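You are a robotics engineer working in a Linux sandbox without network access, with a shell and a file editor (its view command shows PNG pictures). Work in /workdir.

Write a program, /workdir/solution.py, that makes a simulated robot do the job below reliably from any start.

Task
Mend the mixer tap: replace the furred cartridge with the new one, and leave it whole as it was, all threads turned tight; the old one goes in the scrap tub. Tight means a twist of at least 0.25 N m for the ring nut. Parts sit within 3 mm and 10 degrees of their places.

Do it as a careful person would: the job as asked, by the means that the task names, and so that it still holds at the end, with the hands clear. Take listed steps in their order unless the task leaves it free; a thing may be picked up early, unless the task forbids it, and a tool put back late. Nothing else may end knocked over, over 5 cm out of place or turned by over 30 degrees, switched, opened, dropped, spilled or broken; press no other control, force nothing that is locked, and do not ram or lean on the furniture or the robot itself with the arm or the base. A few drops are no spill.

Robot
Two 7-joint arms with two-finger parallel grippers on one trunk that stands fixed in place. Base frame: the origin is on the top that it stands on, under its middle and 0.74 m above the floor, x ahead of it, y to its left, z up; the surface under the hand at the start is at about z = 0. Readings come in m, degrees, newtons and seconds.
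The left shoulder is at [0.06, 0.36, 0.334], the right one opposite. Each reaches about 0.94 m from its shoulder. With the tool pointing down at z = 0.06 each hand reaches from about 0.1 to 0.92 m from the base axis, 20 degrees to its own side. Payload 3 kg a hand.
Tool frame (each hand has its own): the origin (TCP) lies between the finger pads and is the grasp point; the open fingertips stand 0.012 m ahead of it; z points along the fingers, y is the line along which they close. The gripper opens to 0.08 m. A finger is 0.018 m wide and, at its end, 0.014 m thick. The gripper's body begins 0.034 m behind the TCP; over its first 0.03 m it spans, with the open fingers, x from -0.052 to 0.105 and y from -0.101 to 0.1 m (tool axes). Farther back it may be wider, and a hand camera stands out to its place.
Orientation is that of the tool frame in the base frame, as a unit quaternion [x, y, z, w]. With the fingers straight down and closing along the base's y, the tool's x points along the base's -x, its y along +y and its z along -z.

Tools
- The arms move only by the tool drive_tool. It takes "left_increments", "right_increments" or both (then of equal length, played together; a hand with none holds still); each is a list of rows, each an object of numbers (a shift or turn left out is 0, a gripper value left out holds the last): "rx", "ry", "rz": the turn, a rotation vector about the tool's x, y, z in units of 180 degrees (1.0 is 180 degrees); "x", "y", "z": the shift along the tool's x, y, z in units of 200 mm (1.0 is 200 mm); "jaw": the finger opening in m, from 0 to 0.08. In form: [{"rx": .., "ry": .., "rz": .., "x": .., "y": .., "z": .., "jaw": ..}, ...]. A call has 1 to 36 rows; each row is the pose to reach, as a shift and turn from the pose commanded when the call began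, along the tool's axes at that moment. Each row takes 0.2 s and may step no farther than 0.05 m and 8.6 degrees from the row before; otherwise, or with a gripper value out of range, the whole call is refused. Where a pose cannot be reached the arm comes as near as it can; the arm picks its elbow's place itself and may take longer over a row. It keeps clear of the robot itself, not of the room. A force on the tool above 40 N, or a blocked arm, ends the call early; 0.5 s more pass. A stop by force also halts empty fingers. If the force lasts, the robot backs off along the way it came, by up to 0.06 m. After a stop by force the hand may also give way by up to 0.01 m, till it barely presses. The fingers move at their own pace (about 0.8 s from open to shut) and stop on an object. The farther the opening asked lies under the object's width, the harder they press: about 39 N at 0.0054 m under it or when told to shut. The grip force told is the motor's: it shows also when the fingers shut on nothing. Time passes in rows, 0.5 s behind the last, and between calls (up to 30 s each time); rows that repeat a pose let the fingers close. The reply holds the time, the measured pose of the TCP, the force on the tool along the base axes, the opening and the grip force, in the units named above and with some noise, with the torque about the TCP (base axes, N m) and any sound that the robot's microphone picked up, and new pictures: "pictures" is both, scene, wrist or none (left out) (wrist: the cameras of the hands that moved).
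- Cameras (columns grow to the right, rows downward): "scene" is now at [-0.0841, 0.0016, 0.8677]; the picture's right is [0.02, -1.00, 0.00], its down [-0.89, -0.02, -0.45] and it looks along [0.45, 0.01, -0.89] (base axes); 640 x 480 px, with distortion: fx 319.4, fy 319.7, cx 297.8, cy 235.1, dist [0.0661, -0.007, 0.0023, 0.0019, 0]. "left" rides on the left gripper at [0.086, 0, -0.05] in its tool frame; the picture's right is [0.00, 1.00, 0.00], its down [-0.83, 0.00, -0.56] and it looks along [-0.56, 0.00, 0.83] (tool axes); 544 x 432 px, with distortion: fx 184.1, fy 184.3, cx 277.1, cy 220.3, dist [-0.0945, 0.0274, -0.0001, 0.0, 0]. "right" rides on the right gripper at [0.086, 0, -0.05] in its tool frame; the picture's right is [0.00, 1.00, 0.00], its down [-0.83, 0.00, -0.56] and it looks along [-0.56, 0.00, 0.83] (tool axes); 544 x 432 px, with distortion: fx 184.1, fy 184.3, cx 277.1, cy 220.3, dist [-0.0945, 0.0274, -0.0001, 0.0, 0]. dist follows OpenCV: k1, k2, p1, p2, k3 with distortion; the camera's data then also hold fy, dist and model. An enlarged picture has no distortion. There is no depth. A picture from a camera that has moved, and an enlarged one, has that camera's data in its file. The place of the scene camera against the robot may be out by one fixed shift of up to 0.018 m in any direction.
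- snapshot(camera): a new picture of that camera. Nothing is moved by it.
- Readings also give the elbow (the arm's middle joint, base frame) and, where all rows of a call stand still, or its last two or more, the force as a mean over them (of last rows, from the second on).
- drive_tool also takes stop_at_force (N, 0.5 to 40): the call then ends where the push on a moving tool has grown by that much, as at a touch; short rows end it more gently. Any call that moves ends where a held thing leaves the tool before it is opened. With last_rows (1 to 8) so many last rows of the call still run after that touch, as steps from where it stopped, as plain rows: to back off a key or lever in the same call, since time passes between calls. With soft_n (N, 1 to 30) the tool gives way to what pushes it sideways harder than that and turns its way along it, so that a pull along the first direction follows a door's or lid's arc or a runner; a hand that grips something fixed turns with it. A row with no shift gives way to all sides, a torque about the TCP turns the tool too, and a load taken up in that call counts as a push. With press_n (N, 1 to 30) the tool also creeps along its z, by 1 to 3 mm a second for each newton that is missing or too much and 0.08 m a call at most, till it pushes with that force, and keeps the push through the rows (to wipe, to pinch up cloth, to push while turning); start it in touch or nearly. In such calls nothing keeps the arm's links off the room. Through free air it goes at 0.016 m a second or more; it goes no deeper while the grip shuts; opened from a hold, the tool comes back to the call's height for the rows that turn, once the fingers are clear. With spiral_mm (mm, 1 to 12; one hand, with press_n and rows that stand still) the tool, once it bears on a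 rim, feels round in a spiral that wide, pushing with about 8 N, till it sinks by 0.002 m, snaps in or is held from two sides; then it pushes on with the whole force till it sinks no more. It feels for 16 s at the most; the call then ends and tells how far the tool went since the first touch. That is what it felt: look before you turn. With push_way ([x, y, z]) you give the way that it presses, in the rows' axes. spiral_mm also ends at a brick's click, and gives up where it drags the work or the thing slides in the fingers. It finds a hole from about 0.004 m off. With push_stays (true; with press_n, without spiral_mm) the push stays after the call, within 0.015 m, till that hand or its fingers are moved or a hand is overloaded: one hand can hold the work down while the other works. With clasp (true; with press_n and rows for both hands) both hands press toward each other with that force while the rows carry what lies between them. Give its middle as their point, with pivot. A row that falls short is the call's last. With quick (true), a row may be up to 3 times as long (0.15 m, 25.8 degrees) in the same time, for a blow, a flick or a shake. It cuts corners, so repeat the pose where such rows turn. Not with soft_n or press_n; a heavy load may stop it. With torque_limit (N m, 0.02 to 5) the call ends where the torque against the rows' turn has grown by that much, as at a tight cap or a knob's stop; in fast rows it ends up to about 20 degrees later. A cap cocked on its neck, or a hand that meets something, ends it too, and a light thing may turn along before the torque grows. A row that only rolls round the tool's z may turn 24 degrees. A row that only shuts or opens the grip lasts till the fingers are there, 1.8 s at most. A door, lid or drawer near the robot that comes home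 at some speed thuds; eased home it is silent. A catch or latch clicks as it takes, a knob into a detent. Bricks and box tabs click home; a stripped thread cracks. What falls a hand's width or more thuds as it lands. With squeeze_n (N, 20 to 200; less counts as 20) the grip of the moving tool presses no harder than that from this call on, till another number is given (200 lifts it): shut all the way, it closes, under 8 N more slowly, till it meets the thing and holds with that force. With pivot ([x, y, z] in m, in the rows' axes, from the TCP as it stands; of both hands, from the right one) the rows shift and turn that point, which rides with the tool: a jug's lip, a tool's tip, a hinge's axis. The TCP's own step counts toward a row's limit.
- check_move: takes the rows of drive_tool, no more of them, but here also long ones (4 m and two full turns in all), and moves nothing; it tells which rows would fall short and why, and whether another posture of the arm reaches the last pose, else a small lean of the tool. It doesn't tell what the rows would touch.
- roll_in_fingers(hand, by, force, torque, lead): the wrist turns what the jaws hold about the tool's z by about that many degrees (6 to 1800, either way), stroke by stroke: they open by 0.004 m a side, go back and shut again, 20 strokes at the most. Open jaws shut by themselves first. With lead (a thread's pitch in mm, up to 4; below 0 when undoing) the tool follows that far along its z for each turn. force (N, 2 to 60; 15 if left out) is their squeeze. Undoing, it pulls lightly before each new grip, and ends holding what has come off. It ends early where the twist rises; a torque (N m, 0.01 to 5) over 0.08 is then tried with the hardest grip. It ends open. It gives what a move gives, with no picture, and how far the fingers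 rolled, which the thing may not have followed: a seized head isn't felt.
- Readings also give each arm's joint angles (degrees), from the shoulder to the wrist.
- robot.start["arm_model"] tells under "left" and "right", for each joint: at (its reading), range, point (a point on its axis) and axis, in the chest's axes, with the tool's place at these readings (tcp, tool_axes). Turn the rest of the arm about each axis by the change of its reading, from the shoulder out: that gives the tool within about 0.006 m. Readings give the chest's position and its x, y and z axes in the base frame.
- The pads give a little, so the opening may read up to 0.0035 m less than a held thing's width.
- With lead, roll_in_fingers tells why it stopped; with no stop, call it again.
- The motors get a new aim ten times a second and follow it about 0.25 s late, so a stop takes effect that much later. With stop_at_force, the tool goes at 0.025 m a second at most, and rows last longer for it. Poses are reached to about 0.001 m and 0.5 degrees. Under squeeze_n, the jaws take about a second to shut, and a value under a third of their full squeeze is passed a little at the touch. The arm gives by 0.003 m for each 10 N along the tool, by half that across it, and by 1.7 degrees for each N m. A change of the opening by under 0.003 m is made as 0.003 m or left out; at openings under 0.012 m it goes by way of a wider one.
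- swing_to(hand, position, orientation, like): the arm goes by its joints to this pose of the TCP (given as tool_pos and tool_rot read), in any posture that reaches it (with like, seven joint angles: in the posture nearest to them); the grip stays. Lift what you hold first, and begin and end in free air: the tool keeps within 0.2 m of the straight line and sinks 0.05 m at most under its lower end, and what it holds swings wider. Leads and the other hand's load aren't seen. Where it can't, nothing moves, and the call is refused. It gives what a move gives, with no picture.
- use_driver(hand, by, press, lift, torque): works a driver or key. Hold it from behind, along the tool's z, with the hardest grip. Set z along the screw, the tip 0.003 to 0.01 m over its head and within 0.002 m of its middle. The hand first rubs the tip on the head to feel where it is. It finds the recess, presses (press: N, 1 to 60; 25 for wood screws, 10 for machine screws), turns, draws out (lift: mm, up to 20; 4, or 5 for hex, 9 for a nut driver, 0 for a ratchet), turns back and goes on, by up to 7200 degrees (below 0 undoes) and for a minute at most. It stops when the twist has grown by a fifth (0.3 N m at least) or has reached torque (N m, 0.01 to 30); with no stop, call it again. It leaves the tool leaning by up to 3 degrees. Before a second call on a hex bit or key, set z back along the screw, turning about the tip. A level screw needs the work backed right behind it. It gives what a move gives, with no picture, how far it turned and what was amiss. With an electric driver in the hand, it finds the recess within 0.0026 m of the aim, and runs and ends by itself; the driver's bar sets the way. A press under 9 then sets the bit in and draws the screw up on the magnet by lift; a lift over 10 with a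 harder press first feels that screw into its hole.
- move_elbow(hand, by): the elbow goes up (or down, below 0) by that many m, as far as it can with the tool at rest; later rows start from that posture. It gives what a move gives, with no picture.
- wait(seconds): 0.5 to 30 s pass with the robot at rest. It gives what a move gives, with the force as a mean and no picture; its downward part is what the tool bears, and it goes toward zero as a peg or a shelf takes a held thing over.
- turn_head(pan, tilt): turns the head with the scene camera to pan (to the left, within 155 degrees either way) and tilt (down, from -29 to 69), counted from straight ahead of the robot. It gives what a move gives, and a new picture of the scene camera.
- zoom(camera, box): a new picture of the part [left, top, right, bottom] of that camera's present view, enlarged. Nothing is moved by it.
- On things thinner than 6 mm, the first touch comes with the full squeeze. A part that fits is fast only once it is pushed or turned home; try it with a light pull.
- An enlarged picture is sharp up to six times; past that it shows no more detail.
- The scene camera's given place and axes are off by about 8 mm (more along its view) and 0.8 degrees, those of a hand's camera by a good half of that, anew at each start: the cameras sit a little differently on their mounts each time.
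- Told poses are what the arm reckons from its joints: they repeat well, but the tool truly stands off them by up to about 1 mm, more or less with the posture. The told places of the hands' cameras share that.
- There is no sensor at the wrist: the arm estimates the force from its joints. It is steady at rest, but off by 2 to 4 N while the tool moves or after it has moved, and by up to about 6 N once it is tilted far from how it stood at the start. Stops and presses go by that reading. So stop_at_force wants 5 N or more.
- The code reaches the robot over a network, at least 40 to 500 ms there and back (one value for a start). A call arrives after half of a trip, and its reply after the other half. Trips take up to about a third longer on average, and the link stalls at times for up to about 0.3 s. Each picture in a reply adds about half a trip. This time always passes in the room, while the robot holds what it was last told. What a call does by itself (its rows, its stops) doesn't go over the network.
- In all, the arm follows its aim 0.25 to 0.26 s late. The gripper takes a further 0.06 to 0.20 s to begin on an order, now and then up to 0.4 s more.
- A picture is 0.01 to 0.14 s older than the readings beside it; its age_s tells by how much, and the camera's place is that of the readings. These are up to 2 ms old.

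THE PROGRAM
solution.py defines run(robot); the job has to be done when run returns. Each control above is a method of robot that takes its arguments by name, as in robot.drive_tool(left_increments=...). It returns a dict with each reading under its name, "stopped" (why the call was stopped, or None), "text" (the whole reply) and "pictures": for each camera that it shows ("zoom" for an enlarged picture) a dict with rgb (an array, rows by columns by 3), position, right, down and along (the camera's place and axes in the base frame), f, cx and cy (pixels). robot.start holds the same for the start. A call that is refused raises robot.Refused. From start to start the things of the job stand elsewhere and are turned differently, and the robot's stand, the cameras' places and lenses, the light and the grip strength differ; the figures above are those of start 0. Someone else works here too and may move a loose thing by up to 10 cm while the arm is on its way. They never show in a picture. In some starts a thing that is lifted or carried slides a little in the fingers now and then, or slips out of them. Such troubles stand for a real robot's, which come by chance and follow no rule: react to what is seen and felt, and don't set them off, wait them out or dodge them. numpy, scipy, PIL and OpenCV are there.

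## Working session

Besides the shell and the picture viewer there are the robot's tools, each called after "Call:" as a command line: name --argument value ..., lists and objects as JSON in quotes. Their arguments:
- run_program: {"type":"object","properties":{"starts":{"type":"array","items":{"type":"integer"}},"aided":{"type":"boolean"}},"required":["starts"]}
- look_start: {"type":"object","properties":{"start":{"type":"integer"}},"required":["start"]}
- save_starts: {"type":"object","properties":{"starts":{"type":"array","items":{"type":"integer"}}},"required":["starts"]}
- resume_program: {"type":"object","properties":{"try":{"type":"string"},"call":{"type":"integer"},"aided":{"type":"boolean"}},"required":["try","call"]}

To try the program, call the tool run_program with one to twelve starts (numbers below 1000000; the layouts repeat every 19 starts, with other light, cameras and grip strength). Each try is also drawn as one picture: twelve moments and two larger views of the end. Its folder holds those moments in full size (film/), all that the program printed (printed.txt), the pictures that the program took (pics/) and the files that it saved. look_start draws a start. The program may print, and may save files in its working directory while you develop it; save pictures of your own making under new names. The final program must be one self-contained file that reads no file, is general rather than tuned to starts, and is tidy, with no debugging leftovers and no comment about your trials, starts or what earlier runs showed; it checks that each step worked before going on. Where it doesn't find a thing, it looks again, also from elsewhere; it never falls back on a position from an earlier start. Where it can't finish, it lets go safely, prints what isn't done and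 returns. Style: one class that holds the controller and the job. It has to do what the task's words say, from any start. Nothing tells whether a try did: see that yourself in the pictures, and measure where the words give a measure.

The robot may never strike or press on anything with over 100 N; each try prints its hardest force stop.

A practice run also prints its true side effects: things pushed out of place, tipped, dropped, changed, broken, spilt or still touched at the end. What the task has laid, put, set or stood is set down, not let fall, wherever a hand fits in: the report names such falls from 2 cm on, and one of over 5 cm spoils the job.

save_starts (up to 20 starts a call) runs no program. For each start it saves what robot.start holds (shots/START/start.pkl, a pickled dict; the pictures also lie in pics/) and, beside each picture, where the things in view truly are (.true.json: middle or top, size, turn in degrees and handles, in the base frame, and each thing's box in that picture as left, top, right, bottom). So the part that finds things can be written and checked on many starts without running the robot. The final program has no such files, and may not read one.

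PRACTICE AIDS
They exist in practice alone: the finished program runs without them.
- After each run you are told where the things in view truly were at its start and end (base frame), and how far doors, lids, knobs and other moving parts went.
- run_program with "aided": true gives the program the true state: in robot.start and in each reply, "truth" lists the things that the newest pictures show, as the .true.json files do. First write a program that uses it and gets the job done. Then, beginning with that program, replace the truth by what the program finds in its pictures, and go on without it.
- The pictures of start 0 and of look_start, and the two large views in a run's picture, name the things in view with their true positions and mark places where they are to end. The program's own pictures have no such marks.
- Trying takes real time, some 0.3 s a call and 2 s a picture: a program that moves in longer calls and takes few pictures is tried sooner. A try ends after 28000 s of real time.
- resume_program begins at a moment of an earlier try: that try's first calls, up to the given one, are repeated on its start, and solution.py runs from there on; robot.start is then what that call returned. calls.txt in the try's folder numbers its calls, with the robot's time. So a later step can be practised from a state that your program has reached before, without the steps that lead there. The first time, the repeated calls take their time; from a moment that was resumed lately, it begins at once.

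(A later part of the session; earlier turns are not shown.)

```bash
        self.drive(np.r_[pose[:2], self.at[2], pose[3:]])
        self.settle()
        if self.drive(pose, step=0.005, stop_at_force=10) and not self.descend(raised(pose, 0.003), -0.002, 10, 0.002):
            raise RuntimeError(f'the fingers met something over the {name}')
        self.settle()
        if abs(self.jaws(0, 1) - PARTS[name]['width']) > 0.003:
            raise RuntimeError(f'the fingers did not close on the {name}')
        if name == 'nut' and name in self.on_tap:
            self.unscrew()
            place = self.tool() @ np.linalg.inv(tool_frame(pose)) @ place
        self.grasp = np.linalg.inv(self.tool()) @ place
        self.grasp[1, 3] -= apply(self.grasp, (0, 0, PARTS[name]['waist']))[1]
        self.held, self.grasp_seen = name, self.grasp
        del self.where[name]
        if name in self.on_tap:
            self.on_tap.remove(name)
        self.grasp_seen = self.see_grasp()
        self.drive(raised(self.at, 0.012), step=0.003)
        self.rise()

    def rise(self):
        """Lifts the hand straight up till it and its load are over all that is near."""
        points = self.hand_points(self.at, self.now['right_gripper_width'], laden=True)
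        beside, over = self.spacing(points)
        lift = max(np.where(beside < 0.005, 0.015 - over, 0).max(), 0.03 - points[:, 2].min())
        if lift > 0.001:
            self.drive(raised(self.at, min(lift, 0.12)), step=0.01)

    def release(self):
        """Opens the fingers as far as there is room and lifts them clear."""
        name, self.held = self.held, None
        place = self.tool() @ self.grasp
        roomy = self.gap(self.at, self.opening(name), self.on_tap + ['tap'] * (name in self.on_tap)) > 0.003
        self.jaws(self.opening(name) if roomy else PARTS[name]['width'] + 0.008, 1)
        self.where[name] = place
        self.drive(self.hover(name, place, self.at), step=0.012, rest=1)

    def free_spots(self):
        """Poses for setting the held part down on bare table, near the tap and well clear of all else, best first."""
        name, tap = self.held, self.where['tap']
        lean, height, lacking = landing(name, self.grasp)
        standing = not lacking and abs(lean) < 35
        clear = ndimage.distance_transform_edt(self.bare) * CELL + 0.008
        reach = np.linalg.norm(CELLS[..., :2] - SHOULDER, axis=-1)
        usable = (self.table_top() > 0.07) & (clear > 0.03) & (abs(reach - 0.51) < 0.21) & (self.support(CELLS) == 0)
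        usable &= np.linalg.norm(CELLS[..., :2], axis=-1) > 0.2
        points = CELLS[::3, ::3][usable[::3, ::3]]
        trips = tap[:3, 3] + np.linspace(0.2, 1, 9)[:, None, None] * (points - tap[:3, 3])
        crossing = self.spacing(trips, ['tap', *self.on_tap])[0].min((0, 1)) < 0.045
        options, wanted = [], 0.05 if standing else 0.14
        for turn in (0, 30, -30, 60, -60, 90, 120, 150, 180):
            yaw = turn + (yaw_of(tap) - yaw_of(tool_frame([0, 0, 0, 0, lean]) @ self.grasp) if standing else 0)
            edge = points[:, None] + apply(tool_frame([0, 0, 0, yaw, lean]) @ self.grasp, outline(name))
            cells = np.moveaxis((edge - CELLS[0, 0])[..., :2] / CELL, -1, 0)
            room = np.minimum(self.spacing(edge)[0].min(0), ndimage.map_coordinates(clear, cells, order=1)).min(1)
            costs = np.linalg.norm(points - tap[:3, 3], axis=1) + 10 * (wanted - room).clip(0) + 0.1 * crossing + abs(turn) / 1500
            options += [(cost, *point[:2], yaw) for cost, point in zip(costs[room > 0.015], points[room > 0.015])]
        low = ['tub'] + COVERS
        for _, x, y, yaw in sorted(options):
            pose = pose_of(tool_frame([x, y, height, yaw, lean]))
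            if at_ease(pose) and self.gap(pose, self.opening(name)) > 0.007 and self.gap(pose, 0.08, low) > 0.025:
                yield pose

    def tub_poses(self, name, grasp):
        """Poses for laying a part in the tub, with their best first."""
        lean, height, _ = landing(name, grasp)
        tub = self.where['tub']
        for x, y in sorted(grid(span(0.02, 0.02), span(0.02, 0.02)), key=np.linalg.norm):
            for turn in (0, 30, -30, 60, -60, 90, 120, 150):
                hand = tool_frame([0, 0, height + 0.004, bearing(tub[:3, 3]) + turn, lean])
                hand[:2, 3] = (apply(tub, (x, y, 0)) - centre_of(name, hand @ grasp))[:2]
                pose = pose_of(hand)
                inside = abs(within(tub, apply(hand @ grasp, outline(name)))[:, :2]).max() < 0.048
                if inside and at_ease(pose) and self.gap(pose, self.opening(name), [name]) > 0.008:
                    yield pose

    def tub_pose(self, name, grasp):
        return next(self.tub_poses(name, grasp), None)

    def set_down(self, poses):
        """Carries the held part to the best of the poses in reach, lowers it till it bears and lets go."""
        name = self.held
        for _ in range(4):
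            self.look_round()
            pose, way = next(((pose, way) for pose, _ in zip(poses(), range(40))
                              if (way := self.route(raised(pose, 0.045), [pose]))), (None, None))
            if way is None:
                break
            self.follow(way)
            tub = self.where['tub'][:3, 3]
            slid = self.check_grasp()
            if name == 'old cartridge':
                self.watch()
            if slid or np.linalg.norm(self.where['tub'][:3, 3] - tub) > 0.012:
                continue
            self.drive(raised(pose, 0.006), step=0.005, stop_at_force=12)
            if self.descend(pose, 0.004, 7, 0.001):
                self.release()
                return
            self.rise()
        raise RuntimeError(f'there is no place to set the {name} down')

    def look_round(self):
        """Watches, and takes up the new cartridge's place again if it was moved, as it is tall enough to be hit."""
        picture = self.watch()
        if 'new cartridge' in self.lost:
            points = self.suspects(picture, 'new cartridge')[:2]
            for place, _ in self.sift('new cartridge', [(point, 0.03) for point in points])[:1]:
                self.where['new cartridge'] = place
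                del self.lost['new cartridge']

    def park(self):
        """Sets the held part on the table and looks where it has come to rest."""
        name = self.held
        self.set_down(self.free_spots)
        if tilt_of(self.where[name]) > 3:
            point = self.under(name, self.where[name])
            self.inspect(name, point, [self.close_up(name, self.where[name], 0.03)]) or self.lose(name)
        else:
            self.where[name][2, 3] = 0
            self.look(name)

    # ---- the ring nut

    def nut_pose(self, height, turn):
        """The pose for turning the nut, with the hand's yaw counted from its bearing."""
        axis = self.where['tap'][:3, 3]
        return np.r_[axis[:2], height, bearing(axis) + turn, 0]

    def regrip(self, pose):
        self.jaws(0.062)
        self.drive(pose)
        self.raise_elbow()
        if abs(self.jaws(0, 1) - PARTS['nut']['width']) > 0.003:
            raise RuntimeError('the fingers did not close on the nut')

    def unscrew(self):
        """Turns the nut back, stroke by stroke, till a light pull lifts it."""
        height = self.at[2]
        for _ in range(16):
            self.regrip(self.nut_pose(height, -20))
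            height = min(height + 0.0015 * 135 / 360, PARTS['nut']['seat'] + 0.021)
            self.drive(self.nut_pose(height, 115))
            if not self.drive(self.nut_pose(height + 0.006, 115), step=0.002, stop_at_force=8):
                return
            self.drive(self.nut_pose(height, 115))
        raise RuntimeError('the nut does not come off')

    def screw(self):
        """Turns the nut on, stroke by stroke, till it has borne well over the twist that counts as tight."""
        lowest = PARTS['nut']['seat'] + PARTS['nut']['grip'] - 0.0005
        height = lowest + 0.0045
        for _ in range(16):
            self.regrip(self.nut_pose(height, 115))
            height = max(height - 0.0015 * 135 / 360, lowest)
            if self.drive(self.nut_pose(height - 0.001, -20), turn=6, torque_limit=0.3) and self.tighten() > 0.4:
                return
        raise RuntimeError('the nut does not turn tight')

    def twist(self):
        return -self.ask('wait', seconds=0.5)['right_moment'][2]

    def tighten(self):
        """Turns on in small steps; returns the twist that the nut bore, which goes as the fingers open."""
        first = last = self.twist()
        for _ in range(14):
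            self.drive(self.at - [0, 0, 0, 2, 0])
            last = self.twist()
            if last - first > 0.55:
                break
        self.jaws(0.062, 1)
        return last - self.twist()

    # ---- fitting

    def seat_pose(self, name, grasp):
        """The pose that puts a part, so held, on its seat; None if the grasp does not serve for that."""
        x, _, z = grasp[:3, 3]
        if tilt_of(grasp) < 175 or abs(x) > 0.005 or not -0.004 < z - PARTS[name]['grip'] < 0.005:
            return None
        for yaw in sorted(range(-180, 180, PARTS[name]['period'] or 30), key=abs) if PARTS[name]['period'] < 360 else [0]:
            pose = pose_of(self.seat(name) @ frame(yaw=yaw) @ np.linalg.inv(grasp))
            if at_ease(pose) and self.gap(pose, self.opening(name), ['tap', name, *self.on_tap]) > 0.02:
                return pose
        return None

    def press(self, **how):
        down = self.aim[2, :3] * -1
        self.drive(self.at, rest=8, press_n=30, push_way=down.tolist(), **how)

    def insert(self):
        """Brings the held part over the tap, lowers it onto its seat and presses it home; tells whether it could."""
        name = self.held
        top = max([0.135] + [PARTS[below]['seat'] + PARTS[below]['height'] for below in self.on_tap])
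        over = top - PARTS[name]['seat']
        self.look_round()
        for _ in range(3):
            pose = self.seat_pose(name, self.grasp)
            way = pose is not None and self.route(raised(pose, over + 0.012), [pose])
            if not way:
                return False
            self.follow(way)
            if not self.check_grasp():
                break
        else:
            return False
        self.drive(raised(pose, over + 0.004), step=0.005)
        self.settle()
        if not self.descend(pose, PARTS[name]['proud'], 10, 0.002):
            self.drive(self.at, rest=8, press_n=12, spiral_mm=3)
            if not self.descend(np.r_[self.at[:2], pose[2:]], PARTS[name]['proud'], 10, 0.002):
                raise RuntimeError(f'the {name} does not go onto its seat')
        if name != 'nut':
            self.press()
        self.on_tap.append(name)
        return True

    def seated(self, name):
        """Whether the part sits as high as it sat on the whole tap, and is not turned."""
        self.where[name] = self.seat(name)
        pose = self.grasp_pose(name, self.seat(name), 0, 0)
        self.travel(self.hover(name, self.seat(name), pose), self.opening(name))
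        if not self.look(name):
            return False
        place, period = self.where[name], PARTS[name]['period']
        turn = wrap(yaw_of(place) - yaw_of(self.seat(name)), period) if period else 0
        return abs(place[2, 3] - self.home[PARTS[name]['seat']]) < 0.0015 and abs(turn) < 7

    # ---- the steps; each tells whether it is done

    def survey(self):
        """Finds the leaflet, the tub and the tap with the scene camera, the arms out of its view."""
        self.park_left()
        self.drive(np.r_[self.at[:2], max(self.at[2], 0.4), self.at[3:]], [0.5, -0.45, 0.42, 0, 0], jaw=0.08)
        regions = {'leaflet': ((0.6, 0, 0), 0.75), 'tub': ((0.33, 0, 0), 0.7), 'tap': ((0.35, 0, 0), 0.55)}
        for pan in (None, 15, -15, 0):
            reply = self.ask('snapshot', camera='scene') if pan is None else self.ask('turn_head', pan=pan, tilt=60)
            picture = as_picture(reply['pictures']['scene'])
            picture['table'] = table_colour(picture)
            for name, (centre, least) in regions.items():
                score, place = spot(picture, name, centre, (0.25, 0.42))
                if score > least:
                    self.where[name] = place
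            if all(name in self.where for name in regions):
                self.where.update({name: self.seat(name) for name in self.on_tap})
                return True
        raise RuntimeError('not in view: ' + ', '.join(name for name in regions if name not in self.where))

    def calibrate(self):
        """Measures the handle from several sides, which gives both the tap's place and the hand camera's mount."""
        marks = np.array([(-0.04, 0, 0.031), (-0.02, 0, 0.031), (0.02, 0, 0.031), (0, 0.02, 0.031), (0, -0.02, 0.031)])
        rough, views = self.where['tap'], []

        def unpack(values):
            return MOUNT @ nudge(values[:3], values[3:6]), frame([*values[6:8], PARTS['handle']['seat']], values[8])

        def misfit(values):
            mount, handle = unpack(values)
            errors = [(project(dict(picture, camera=picture['tool'] @ mount), apply(handle, marks)) - pixels).ravel()
                      / scale_at(picture, handle) for picture, pixels in views]
            return np.concatenate(errors + [values[:3] / 30, values[3:6] / 50]) * 1000

        self.look_down(OUTLOOKS[1], 0.4, (20,))
        self.wide()
        for ahead, height, yaw in ((0, 0.28, 0), (0, 0.22, 0), (0.06, 0.23, 0), (0, 0.22, 90), (0.06, 0.23, 90), (0, 0.22, 180), (0, 0.27, 180)):
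            handle = self.seat('handle')
            goal = pose_of(tool_frame([*apply(handle @ frame(yaw=yaw), (ahead, 0, 0))[:2], height, yaw_of(handle) + yaw, 0]))
            way = self.gap(goal, 0.08, self.on_tap) > 0.02 and self.route(goal)
            if not way:
                continue
            self.follow(way)
            reach = 0.021 if views else 0.045
            picture = self.close(apply(handle, (-0.01, 0, 0.031)), reach + 0.025)
            places = [handle @ frame(yaw=turn) for turn in span(0 if views else 15, 5)]
            score, seen = search([picture], 'handle', places, grid(span(reach, 0.003), span(reach, 0.003), span(0.012, 0.012)), FREE[[0, 1, 2, 5]])
            if score < GOOD:
                continue
            views.append((picture, project(picture, apply(seen, marks))))
            fit = least_squares(misfit, np.r_[np.zeros(6), seen[:2, 3], yaw_of(seen)], loss='soft_l1', f_scale=0.3, x_scale='jac')
            self.mount, handle = unpack(fit.x)
            shift = frame(np.r_[handle[:2, 3] - self.where['tap'][:2, 3], 0])
            self.where.update(leaflet=shift @ self.where['leaflet'], tub=shift @ self.where['tub'])
            self.where['tap'] = frame([*handle[:2, 3], 0], yaw_of(handle))
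            self.where.update({name: self.seat(name) for name in self.on_tap})
        return len(views) >= 5 and fit.fun.std() < 0.7

    def take_stock(self):
        """Maps the bare table and finds the new cartridge."""
        self.lost['new cartridge'] = self.where['tap'][:3, 3]
        for outlook in OUTLOOKS[3::-1]:
            if self.look_down(outlook, 0.4, (20, 30, 0)):
                self.look_round()
        if 'new cartridge' in self.lost:
            self.find('new cartridge')
        return True

    def take_off(self, name):
        if name in self.lost:
            self.find(name)
        if not self.held and not self.stands(name):
            self.pick(name)
        if self.held:
            self.park()
        return self.stands(name)

    def stands(self, name):
        return name in self.where and tilt_of(self.where[name]) < 4 and abs(self.where[name][2, 3]) < 0.002

    def scrap(self, name):
        if name in self.lost:
            self.find(name)
        if not self.held and not self.in_tub(name):
            self.pick(name, self.tub_pose)
        if self.held and self.tub_pose(name, self.grasp) is None:
            self.park()
        elif self.held:
            self.set_down(lambda: self.tub_poses(name, self.grasp))
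            self.watch()
            name in self.where and self.look(name)
        return self.in_tub(name)

    def in_tub(self, name):
        return name in self.where and (within(self.where['tub'], apply(self.where[name], outline(name)))[:, :2] ** 2).max() < 0.062 ** 2

    def put_on(self, name):
        if not self.held:
            if name in self.lost:
                self.find(name)
            self.pick(name, self.seat_pose)
            if self.insert():
                if name == 'nut':
                    self.held, self.where[name] = None, self.seat(name) @ frame((0, 0, 0.0045))
                    self.screw()
                else:
                    self.release()
                return self.seated(name)
        self.park()
        return False

    def withdraw(self):
        self.drive(raised(self.at, 0.06), jaw=0.08)
        return True

    # ---- the whole

    def recover(self):
        """Gets the hand into free air after a step has failed."""
        self.resync()
        if not self.held:
            self.jaws(min(0.08, self.now['right_gripper_width'] + 0.014), 1)
        self.rise()

    def persist(self, step, *arguments):
        """Repeats a step till it is done, from whatever state the last attempt has left."""
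        failures, trouble = 0, RuntimeError('it did not come right')
        for _ in range(12):
            try:
                if failures:
                    self.recover()
                if step(*arguments):
                    return
            except RuntimeError as error:
                print(f'Trying again: {error}.')
                failures, trouble = failures + 1, error
                if failures == 6:
                    break
        raise trouble

    def let_go(self):
        """Sets down what the hand holds, on a free spot or else right where it is, and lifts the hand clear."""
        try:
            self.recover()
            if self.held:
                self.set_down(self.free_spots)
        except RuntimeError:
            self.resync()
        try:
            if self.held:
                self.descend(np.r_[self.at[:2], 0.012, self.at[3:]], 0.002, 7, 0.003)
                self.release()
            self.withdraw()
        except RuntimeError as error:
            print(f'The hand may not be clear: {error}.')

    def mend(self):
        steps = [('survey the table', self.survey), ('measure the tap', self.calibrate), ('find the new cartridge', self.take_stock)]
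        steps += [(f'take off the {name}', self.take_off, name) for name in reversed(COVERS)]
        steps += [('scrap the old cartridge', self.scrap, 'old cartridge')]
        steps += [(f'fit the {name}', self.put_on, name) for name in ['new cartridge'] + COVERS]
        steps += [('draw the hand clear', self.withdraw)]
        for index, (label, *step) in enumerate(steps):
            try:
                self.persist(*step)
            except RuntimeError as error:
                self.let_go()
                print(f'Could not {label}: {error}. Not done: {", ".join(later[0] for later in steps[index:])}.')
                return
        print('The tap is whole again with the new cartridge in it, and the old one is in the tub.')


def run(robot):
    TapMender(robot).mend()
E
cat > src/dev.py <<'E'

import pickle, time, traceback
np.set_printoptions(precision=4, suppress=True, linewidth=200)
NAMES = {'new cartridge':'new cartridge','furred cartridge':'old cartridge','ring nut':'nut','dome cover':'dome','hot stop ring':'ring','stem adapter':'adapter','mixer handle':'handle','scrap tub':'tub','leaflet':'leaflet'}
OFF = {'handle':(-.0365,0,.018),'new cartridge':(-.0013,0,.0395),'old cartridge':(-.0013,0,.0395)}
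LAST=[None]
def _wrapfit(f):
    def g(*a,**k):
        r=f(*a,**k); LAST[0]=r[0]; return r
    return g
best_of=_wrapfit(best_of)
class Dev(TapMender):
    def __init__(self, robot):
        self.truth={}; self.log=[]; self.t=0; self.calls=0; self.seen=[]; self.tag=[]
        super().__init__(robot); self.note(robot.start)
    def say(self,*a): print('%6.1f #%d'%(self.t,self.calls),*a,flush=True)
    def note(self, r):
        self.t=r.get('time_s',self.t)
        if r.get('truth'):
            self.seen=[NAMES[t['name']] for t in r['truth']]
            for t in r['truth']: self.truth[NAMES[t['name']]]=t
        elif r.get('pictures'): self.seen=[]
    def ask(self, control, **kw):
        self.calls+=1
        r=super().ask(control, **kw); self.note(r)
        extra=[x for x in r["text"].split("\n") if not x.startswith(("right joints allow","left joints allow",'left_','right_','chest','head pan','time_s','every row','hardest press','stops so far'))]
        if extra and control not in ('zoom','snapshot','move_elbow','wait'):
            s=' | '.join(e.replace("; the commanded pose now lies on the row's line, as far along as the tool got",'').replace('the force on the tool changed by as much as was asked','force').replace('(right hand)','')[:200] for e in extra)
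            if 'unscrew' not in self.tag: self.say('     ',control,s,'z',self.now['right_tool_pos'][2],'F',self.now['right_wrist_force'],'w',self.now['right_gripper_width'])
        return r
    def keep(self,p):
        d={k:p[k] for k in ('camera','focal','middle','dist','table','tool')}
        d.update(png=cv2.imencode('.png',p['rgb'])[1].tobytes(),tag='/'.join(self.tag),t=self.t,call=self.calls,truth={k:self.truth[k] for k in self.seen},where={k:v.copy() for k,v in self.where.items()},held=self.held,grasp=self.grasp,lost=dict(self.lost),on_tap=list(self.on_tap),bare=np.packbits(self.bare))
        self.log.append(d); return p
    def wide(self): return self.keep(super().wide())
    def close(self,*a): return self.keep(super().close(*a))
    def err(self,name,P):
        s='q %.2f at %s yaw %.1f tilt %.1f'%(LAST[0] or 0,P[:3,3],yaw_of(P),tilt_of(P))
        if name in self.seen:
            t=self.truth[name]; c=apply(P,OFF.get(name,(0,0,PARTS[name]['height']/2)))
            s+=' | err %s yaw %.0f tilt %.0f'%(((c-t['centre'])*1000).round(1),wrap(yaw_of(P)-t['yaw']-90),t['tilt'])
        return s
    def look(self,name,*a):
        ok=super().look(name,*a); self.say('  look',name,self.err(name,self.where[name]) if ok else 'NOT SEEN q %.2f'%LAST[0]); return ok
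    def inspect(self,name,point,*a,**k):
        r=super().inspect(name,point,*a,**k); self.say('  inspect',name,point,self.err(name,self.where[name]) if r else 'NOT SEEN q %.2f %s'%(LAST[0] or 0,self.truth.get(name))); return r
    def sift(self,name,regions):
        r=super().sift(name,regions); self.say('  sift',name,[p[:2].round(3).tolist() for p,_ in regions],'->',[(round(quality([q],name,p),2),p[:3,3].round(3).tolist(),round(tilt_of(p))) for p,q in r]); return r
    def lose(self,name): self.say('  LOSE',name,self.tag); super().lose(name)
    def see_grasp(self):
        G=super().see_grasp(); s='q %.2f seen-grasp %s pitch %.1f'%(LAST[0],((G-self.grasp)[:3,3]*1000).round(1),180-tilt_of(G))
        if self.held in self.seen: s+=' '+self.err(self.held,self.tool()@self.grasp).split('|')[1]
        self.say('  hold',self.held,s); return G
    def check_grasp(self):
        g=self.grasp; r=super().check_grasp()
        if r: self.say('  SLID',((self.grasp-g)[:3,3]*1000).round(1),np.degrees(Rotation.from_matrix(self.grasp[:3,:3]@g[:3,:3].T).as_rotvec()).round(1))
        return r
    def plan_grasp(self,name,s):
        r=super().plan_grasp(name,s); self.say('  grasp',name,r[:3],r[3][-1]); return r
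    def descend(self,pose,*a):
        r=super().descend(pose,*a); self.say('  descend',r,'over %.1f'%((self.tool()[2,3]-pose[2])*1000),'side',((self.tool()[:2,3]-pose[:2])*1000).round(1),pose); self.goal=pose; return r
    def press(self,**k):
        super().press(**k); self.say('  pressed to %.1f'%((self.tool()[2,3]-self.goal[2])*1000),self.now['right_wrist_force'])
    def tighten(self):
        y=self.at[3]; r=super().tighten(); self.say('  tighten by %.0f twist %.2f'%(y-self.at[3],r)); return r
    def seated(self,name):
        r=super().seated(name); self.say('  SEATED' if r else '  NOT SEATED',name,'dz %.1f'%((self.where[name][2,3]-self.home[PARTS[name]['seat']])*1000) if name in self.where else '',self.truth.get(name)); return r
    def calibrate(self):
        r=super().calibrate(); d=np.linalg.inv(MOUNT)@self.mount
        self.say('  tap',self.where['tap'][:3,3],'yaw %.2f'%yaw_of(self.where['tap']),'mount',(d[:3,3]*1000).round(1),np.degrees(Rotation.from_matrix(d[:3,:3]).as_rotvec()).round(2),'leaflet',self.where['leaflet'][:2,3],round(yaw_of(self.where['leaflet'])),'tub',self.where['tub'][:2,3],r); return r
    def persist(self,step,*a):
        self.say('STEP',step.__name__,*a); self.states.append(dict(call=self.calls,step=(step.__name__,*a),state=pickle.dumps({k:getattr(self,k) for k in STATE})))
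        super().persist(step,*a)
    states=[]
STATE=('mount','table','bare','where','lost','on_tap','home','held','grasp','grasp_seen','at','aim')
def _tagged(n):
    f=getattr(Dev,n)
    def g(self,*a,**k):
        self.tag.append(n)
        try: return f(self,*a,**k)
        finally: self.tag.pop()
    g.__name__=n; setattr(Dev,n,g)
for _n in ('look','inspect','sift','see_grasp','watch','find_on_tap','unscrew','screw','pick','park','insert','seated','calibrate','set_down'): _tagged(_n)
def finish(a,t):
    pickle.dump(a.log,open('log.pkl','wb')); pickle.dump(a.states,open('states.pkl','wb')); print('real %.0f s cpu %.0f s'%(time.time()-t,time.process_time())); print('.'*1500)
def run(robot):
    a=Dev(robot); t=time.time()
    try: a.mend()
    except Exception: print(traceback.format_exc())
    finally: finish(a,t)
E
cat src/tap.py src/dev.py > solution.py; python3 -c "
import solution as s
print(s.CELLS.shape, {n:len(s.outline(n)) for n in s.PARTS}); import sys; print(sys.version)"
```

```text
(145, 225, 3) {'old cartridge': 152, 'new cartridge': 152, 'nut': 24, 'dome': 48, 'ring': 24, 'adapter': 80, 'handle': 116}
3.13.15 (main, Aug  5 2026, 12:25:43) [GCC 15.3.0]
```

Call:
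run_program --starts '[9,10]' --aided true

```text
start 9: the program ran to its end; ended at 3454 s after 1795 calls; force stops 0; side effects: none; picture: runs/028_start9/film.png
truly, at the start (base frame, m): new cartridge middle [0.266, 0.037, 0.04], turned 164.0 degrees; dome cover middle [0.355, 0.1, 0.135], turned -90.0 degrees; mixer handle middle [0.318, 0.1, 0.174], turned -90.0 degrees; scrap tub top [0.369, -0.256, 0.004], turned -64.0 degrees; leaflet middle [0.556, 0.093, 0.133], turned -78.0 degrees
truly, at the end (base frame, m): new cartridge middle [0.353, 0.1, 0.135], turned -92.0 degrees; hot stop ring middle [0.281, 0.296, 0.005], turned -90.0 degrees; stem adapter middle [0.221, 0.251, 0.008], turned -90.0 degrees; ring nut middle [0.355, 0.1, 0.138], turned 22.0 degrees; dome cover middle [0.161, 0.191, 0.017], turned -90.0 degrees; mixer handle middle [0.318, -0.095, 0.018], turned -90.0 degrees; furred cartridge middle [0.369, -0.252, 0.044], turned -70.0 degrees; scrap tub top [0.369, -0.256, 0.004], turned -64.0 degrees; leaflet middle [0.556, 0.093, 0.133], turned -78.0 degrees; scrap tub middle [0.369, -0.256, 0.02], turned -64.0 degrees
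ow the measured one z 0.1417 F [3.6, 0.8, 1.5] w 0.0475
3073.4 #1614   tighten by 28 twist -0.14
3080.7 #1618       drive_tool stopped in row 3 : the torque grew by the amount asked; the commanded pose is now the measured one z 0.1416 F [3.0, -1.2, 1.7] w 0.0475
3125.4 #1649   tighten by 28 twist -0.22
3132.5 #1653       drive_tool stopped in row 3 : the torque grew by the amount asked; the commanded pose is now the measured one z 0.1421 F [0.1, -1.5, 1.5] w 0.0475
3177.1 #1684   tighten by 28 twist -0.24
Trying again: the nut does not turn tight.
3180.3 #1687   grasp nut (np.int64(0), np.int64(0), 0.07200000000000001) [ 0.3548  0.0999  0.1865 -0.4064 -0.    ]
3187.4 #1690   look nut q 0.67 at [0.3548 0.0999 0.127 ] yaw -0.4 tilt 0.0 | err [-0.2 -0.1  0.2] yaw -26 tilt 0
Trying again: the nut does not come off.
Could not fit the nut: the nut does not come off. Not done: fit the nut, fit the dome, fit the ring, fit the adapter, fit the handle, draw the hand clear.
real 3394 s cpu 21 s
.........................................................................................................................................................................................................................................................................................................................................................................................................................................................................................................................................................................................................................................................................................................................................................................................................................................................................................................................................................................................................................................................................................................................................................................................................................................................................................................................................................................................................................................................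...................................................................................................

start 10: the program ran to its end; ended at 2622 s after 1773 calls; force stops 0; side effects: none; picture: runs/028_start10/film.png
truly, at the start (base frame, m): new cartridge middle [0.262, -0.143, 0.04], turned -176.0 degrees; dome cover middle [0.355, 0.1, 0.135], turned -90.0 degrees; mixer handle middle [0.318, 0.1, 0.174], turned -90.0 degrees; scrap tub top [0.168, 0.101, 0.004], turned 51.0 degrees; leaflet middle [0.562, 0.225, 0.133], turned -80.0 degrees
truly, at the end (base frame, m): new cartridge middle [0.353, 0.1, 0.135], turned -91.0 degrees; hot stop ring middle [0.234, 0.265, 0.005], turned -91.0 degrees; stem adapter middle [0.25, -0.02, 0.008], turned -30.0 degrees; ring nut middle [0.355, 0.1, 0.137], turned 51.0 degrees; dome cover middle [0.311, 0.31, 0.017], turned -90.0 degrees; mixer handle middle [0.423, -0.065, 0.018], turned -90.0 degrees; furred cartridge middle [0.155, 0.109, 0.044], turned 46.0 degrees; scrap tub top [0.168, 0.101, 0.004], turned 51.0 degrees; leaflet middle [0.562, 0.225, 0.133], turned -80.0 degrees; scrap tub middle [0.168, 0.101, 0.02], turned 51.0 degrees
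now the measured one z 0.1414 F [0.5, 0.4, 0.2] w 0.048
2320.2 #1590   tighten by 28 twist -0.14
2325.4 #1594       drive_tool stopped in row 2 : the torque grew by the amount asked; the commanded pose is now the measured one z 0.1418 F [1.7, 0.4, -1.0] w 0.0484
2356.7 #1625   tighten by 28 twist -0.17
2363.3 #1631       drive_tool stopped in row 2 : the torque grew by the amount asked; the commanded pose is now the measured one z 0.1409 F [1.4, 1.3, -1.2] w 0.0484
2394.5 #1662   tighten by 28 twist -0.16
Trying again: the nut does not turn tight.
2396.7 #1665   grasp nut (np.int64(0), np.int64(0), 0.07200000000000001) [ 0.3545  0.1     0.1865  0.1647 -0.    ]
2402.4 #1668   look nut q 0.72 at [0.3545 0.1    0.127 ] yaw 0.2 tilt 0.0 | err [-0.5  0.   0.3] yaw -120 tilt 0
Trying again: the nut does not come off.
Could not fit the nut: the nut does not come off. Not done: fit the nut, fit the dome, fit the ring, fit the adapter, fit the handle, draw the hand clear.
real 2575 s cpu 19 s
.........................................................................................................................................................................................................................................................................................................................................................................................................................................................................................................................................................................................................................................................................................................................................................................................................................................................................................................................................................................................................................................................................................................................................................................................................................................................................................................................................................................................................................................................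...................................................................................................
```

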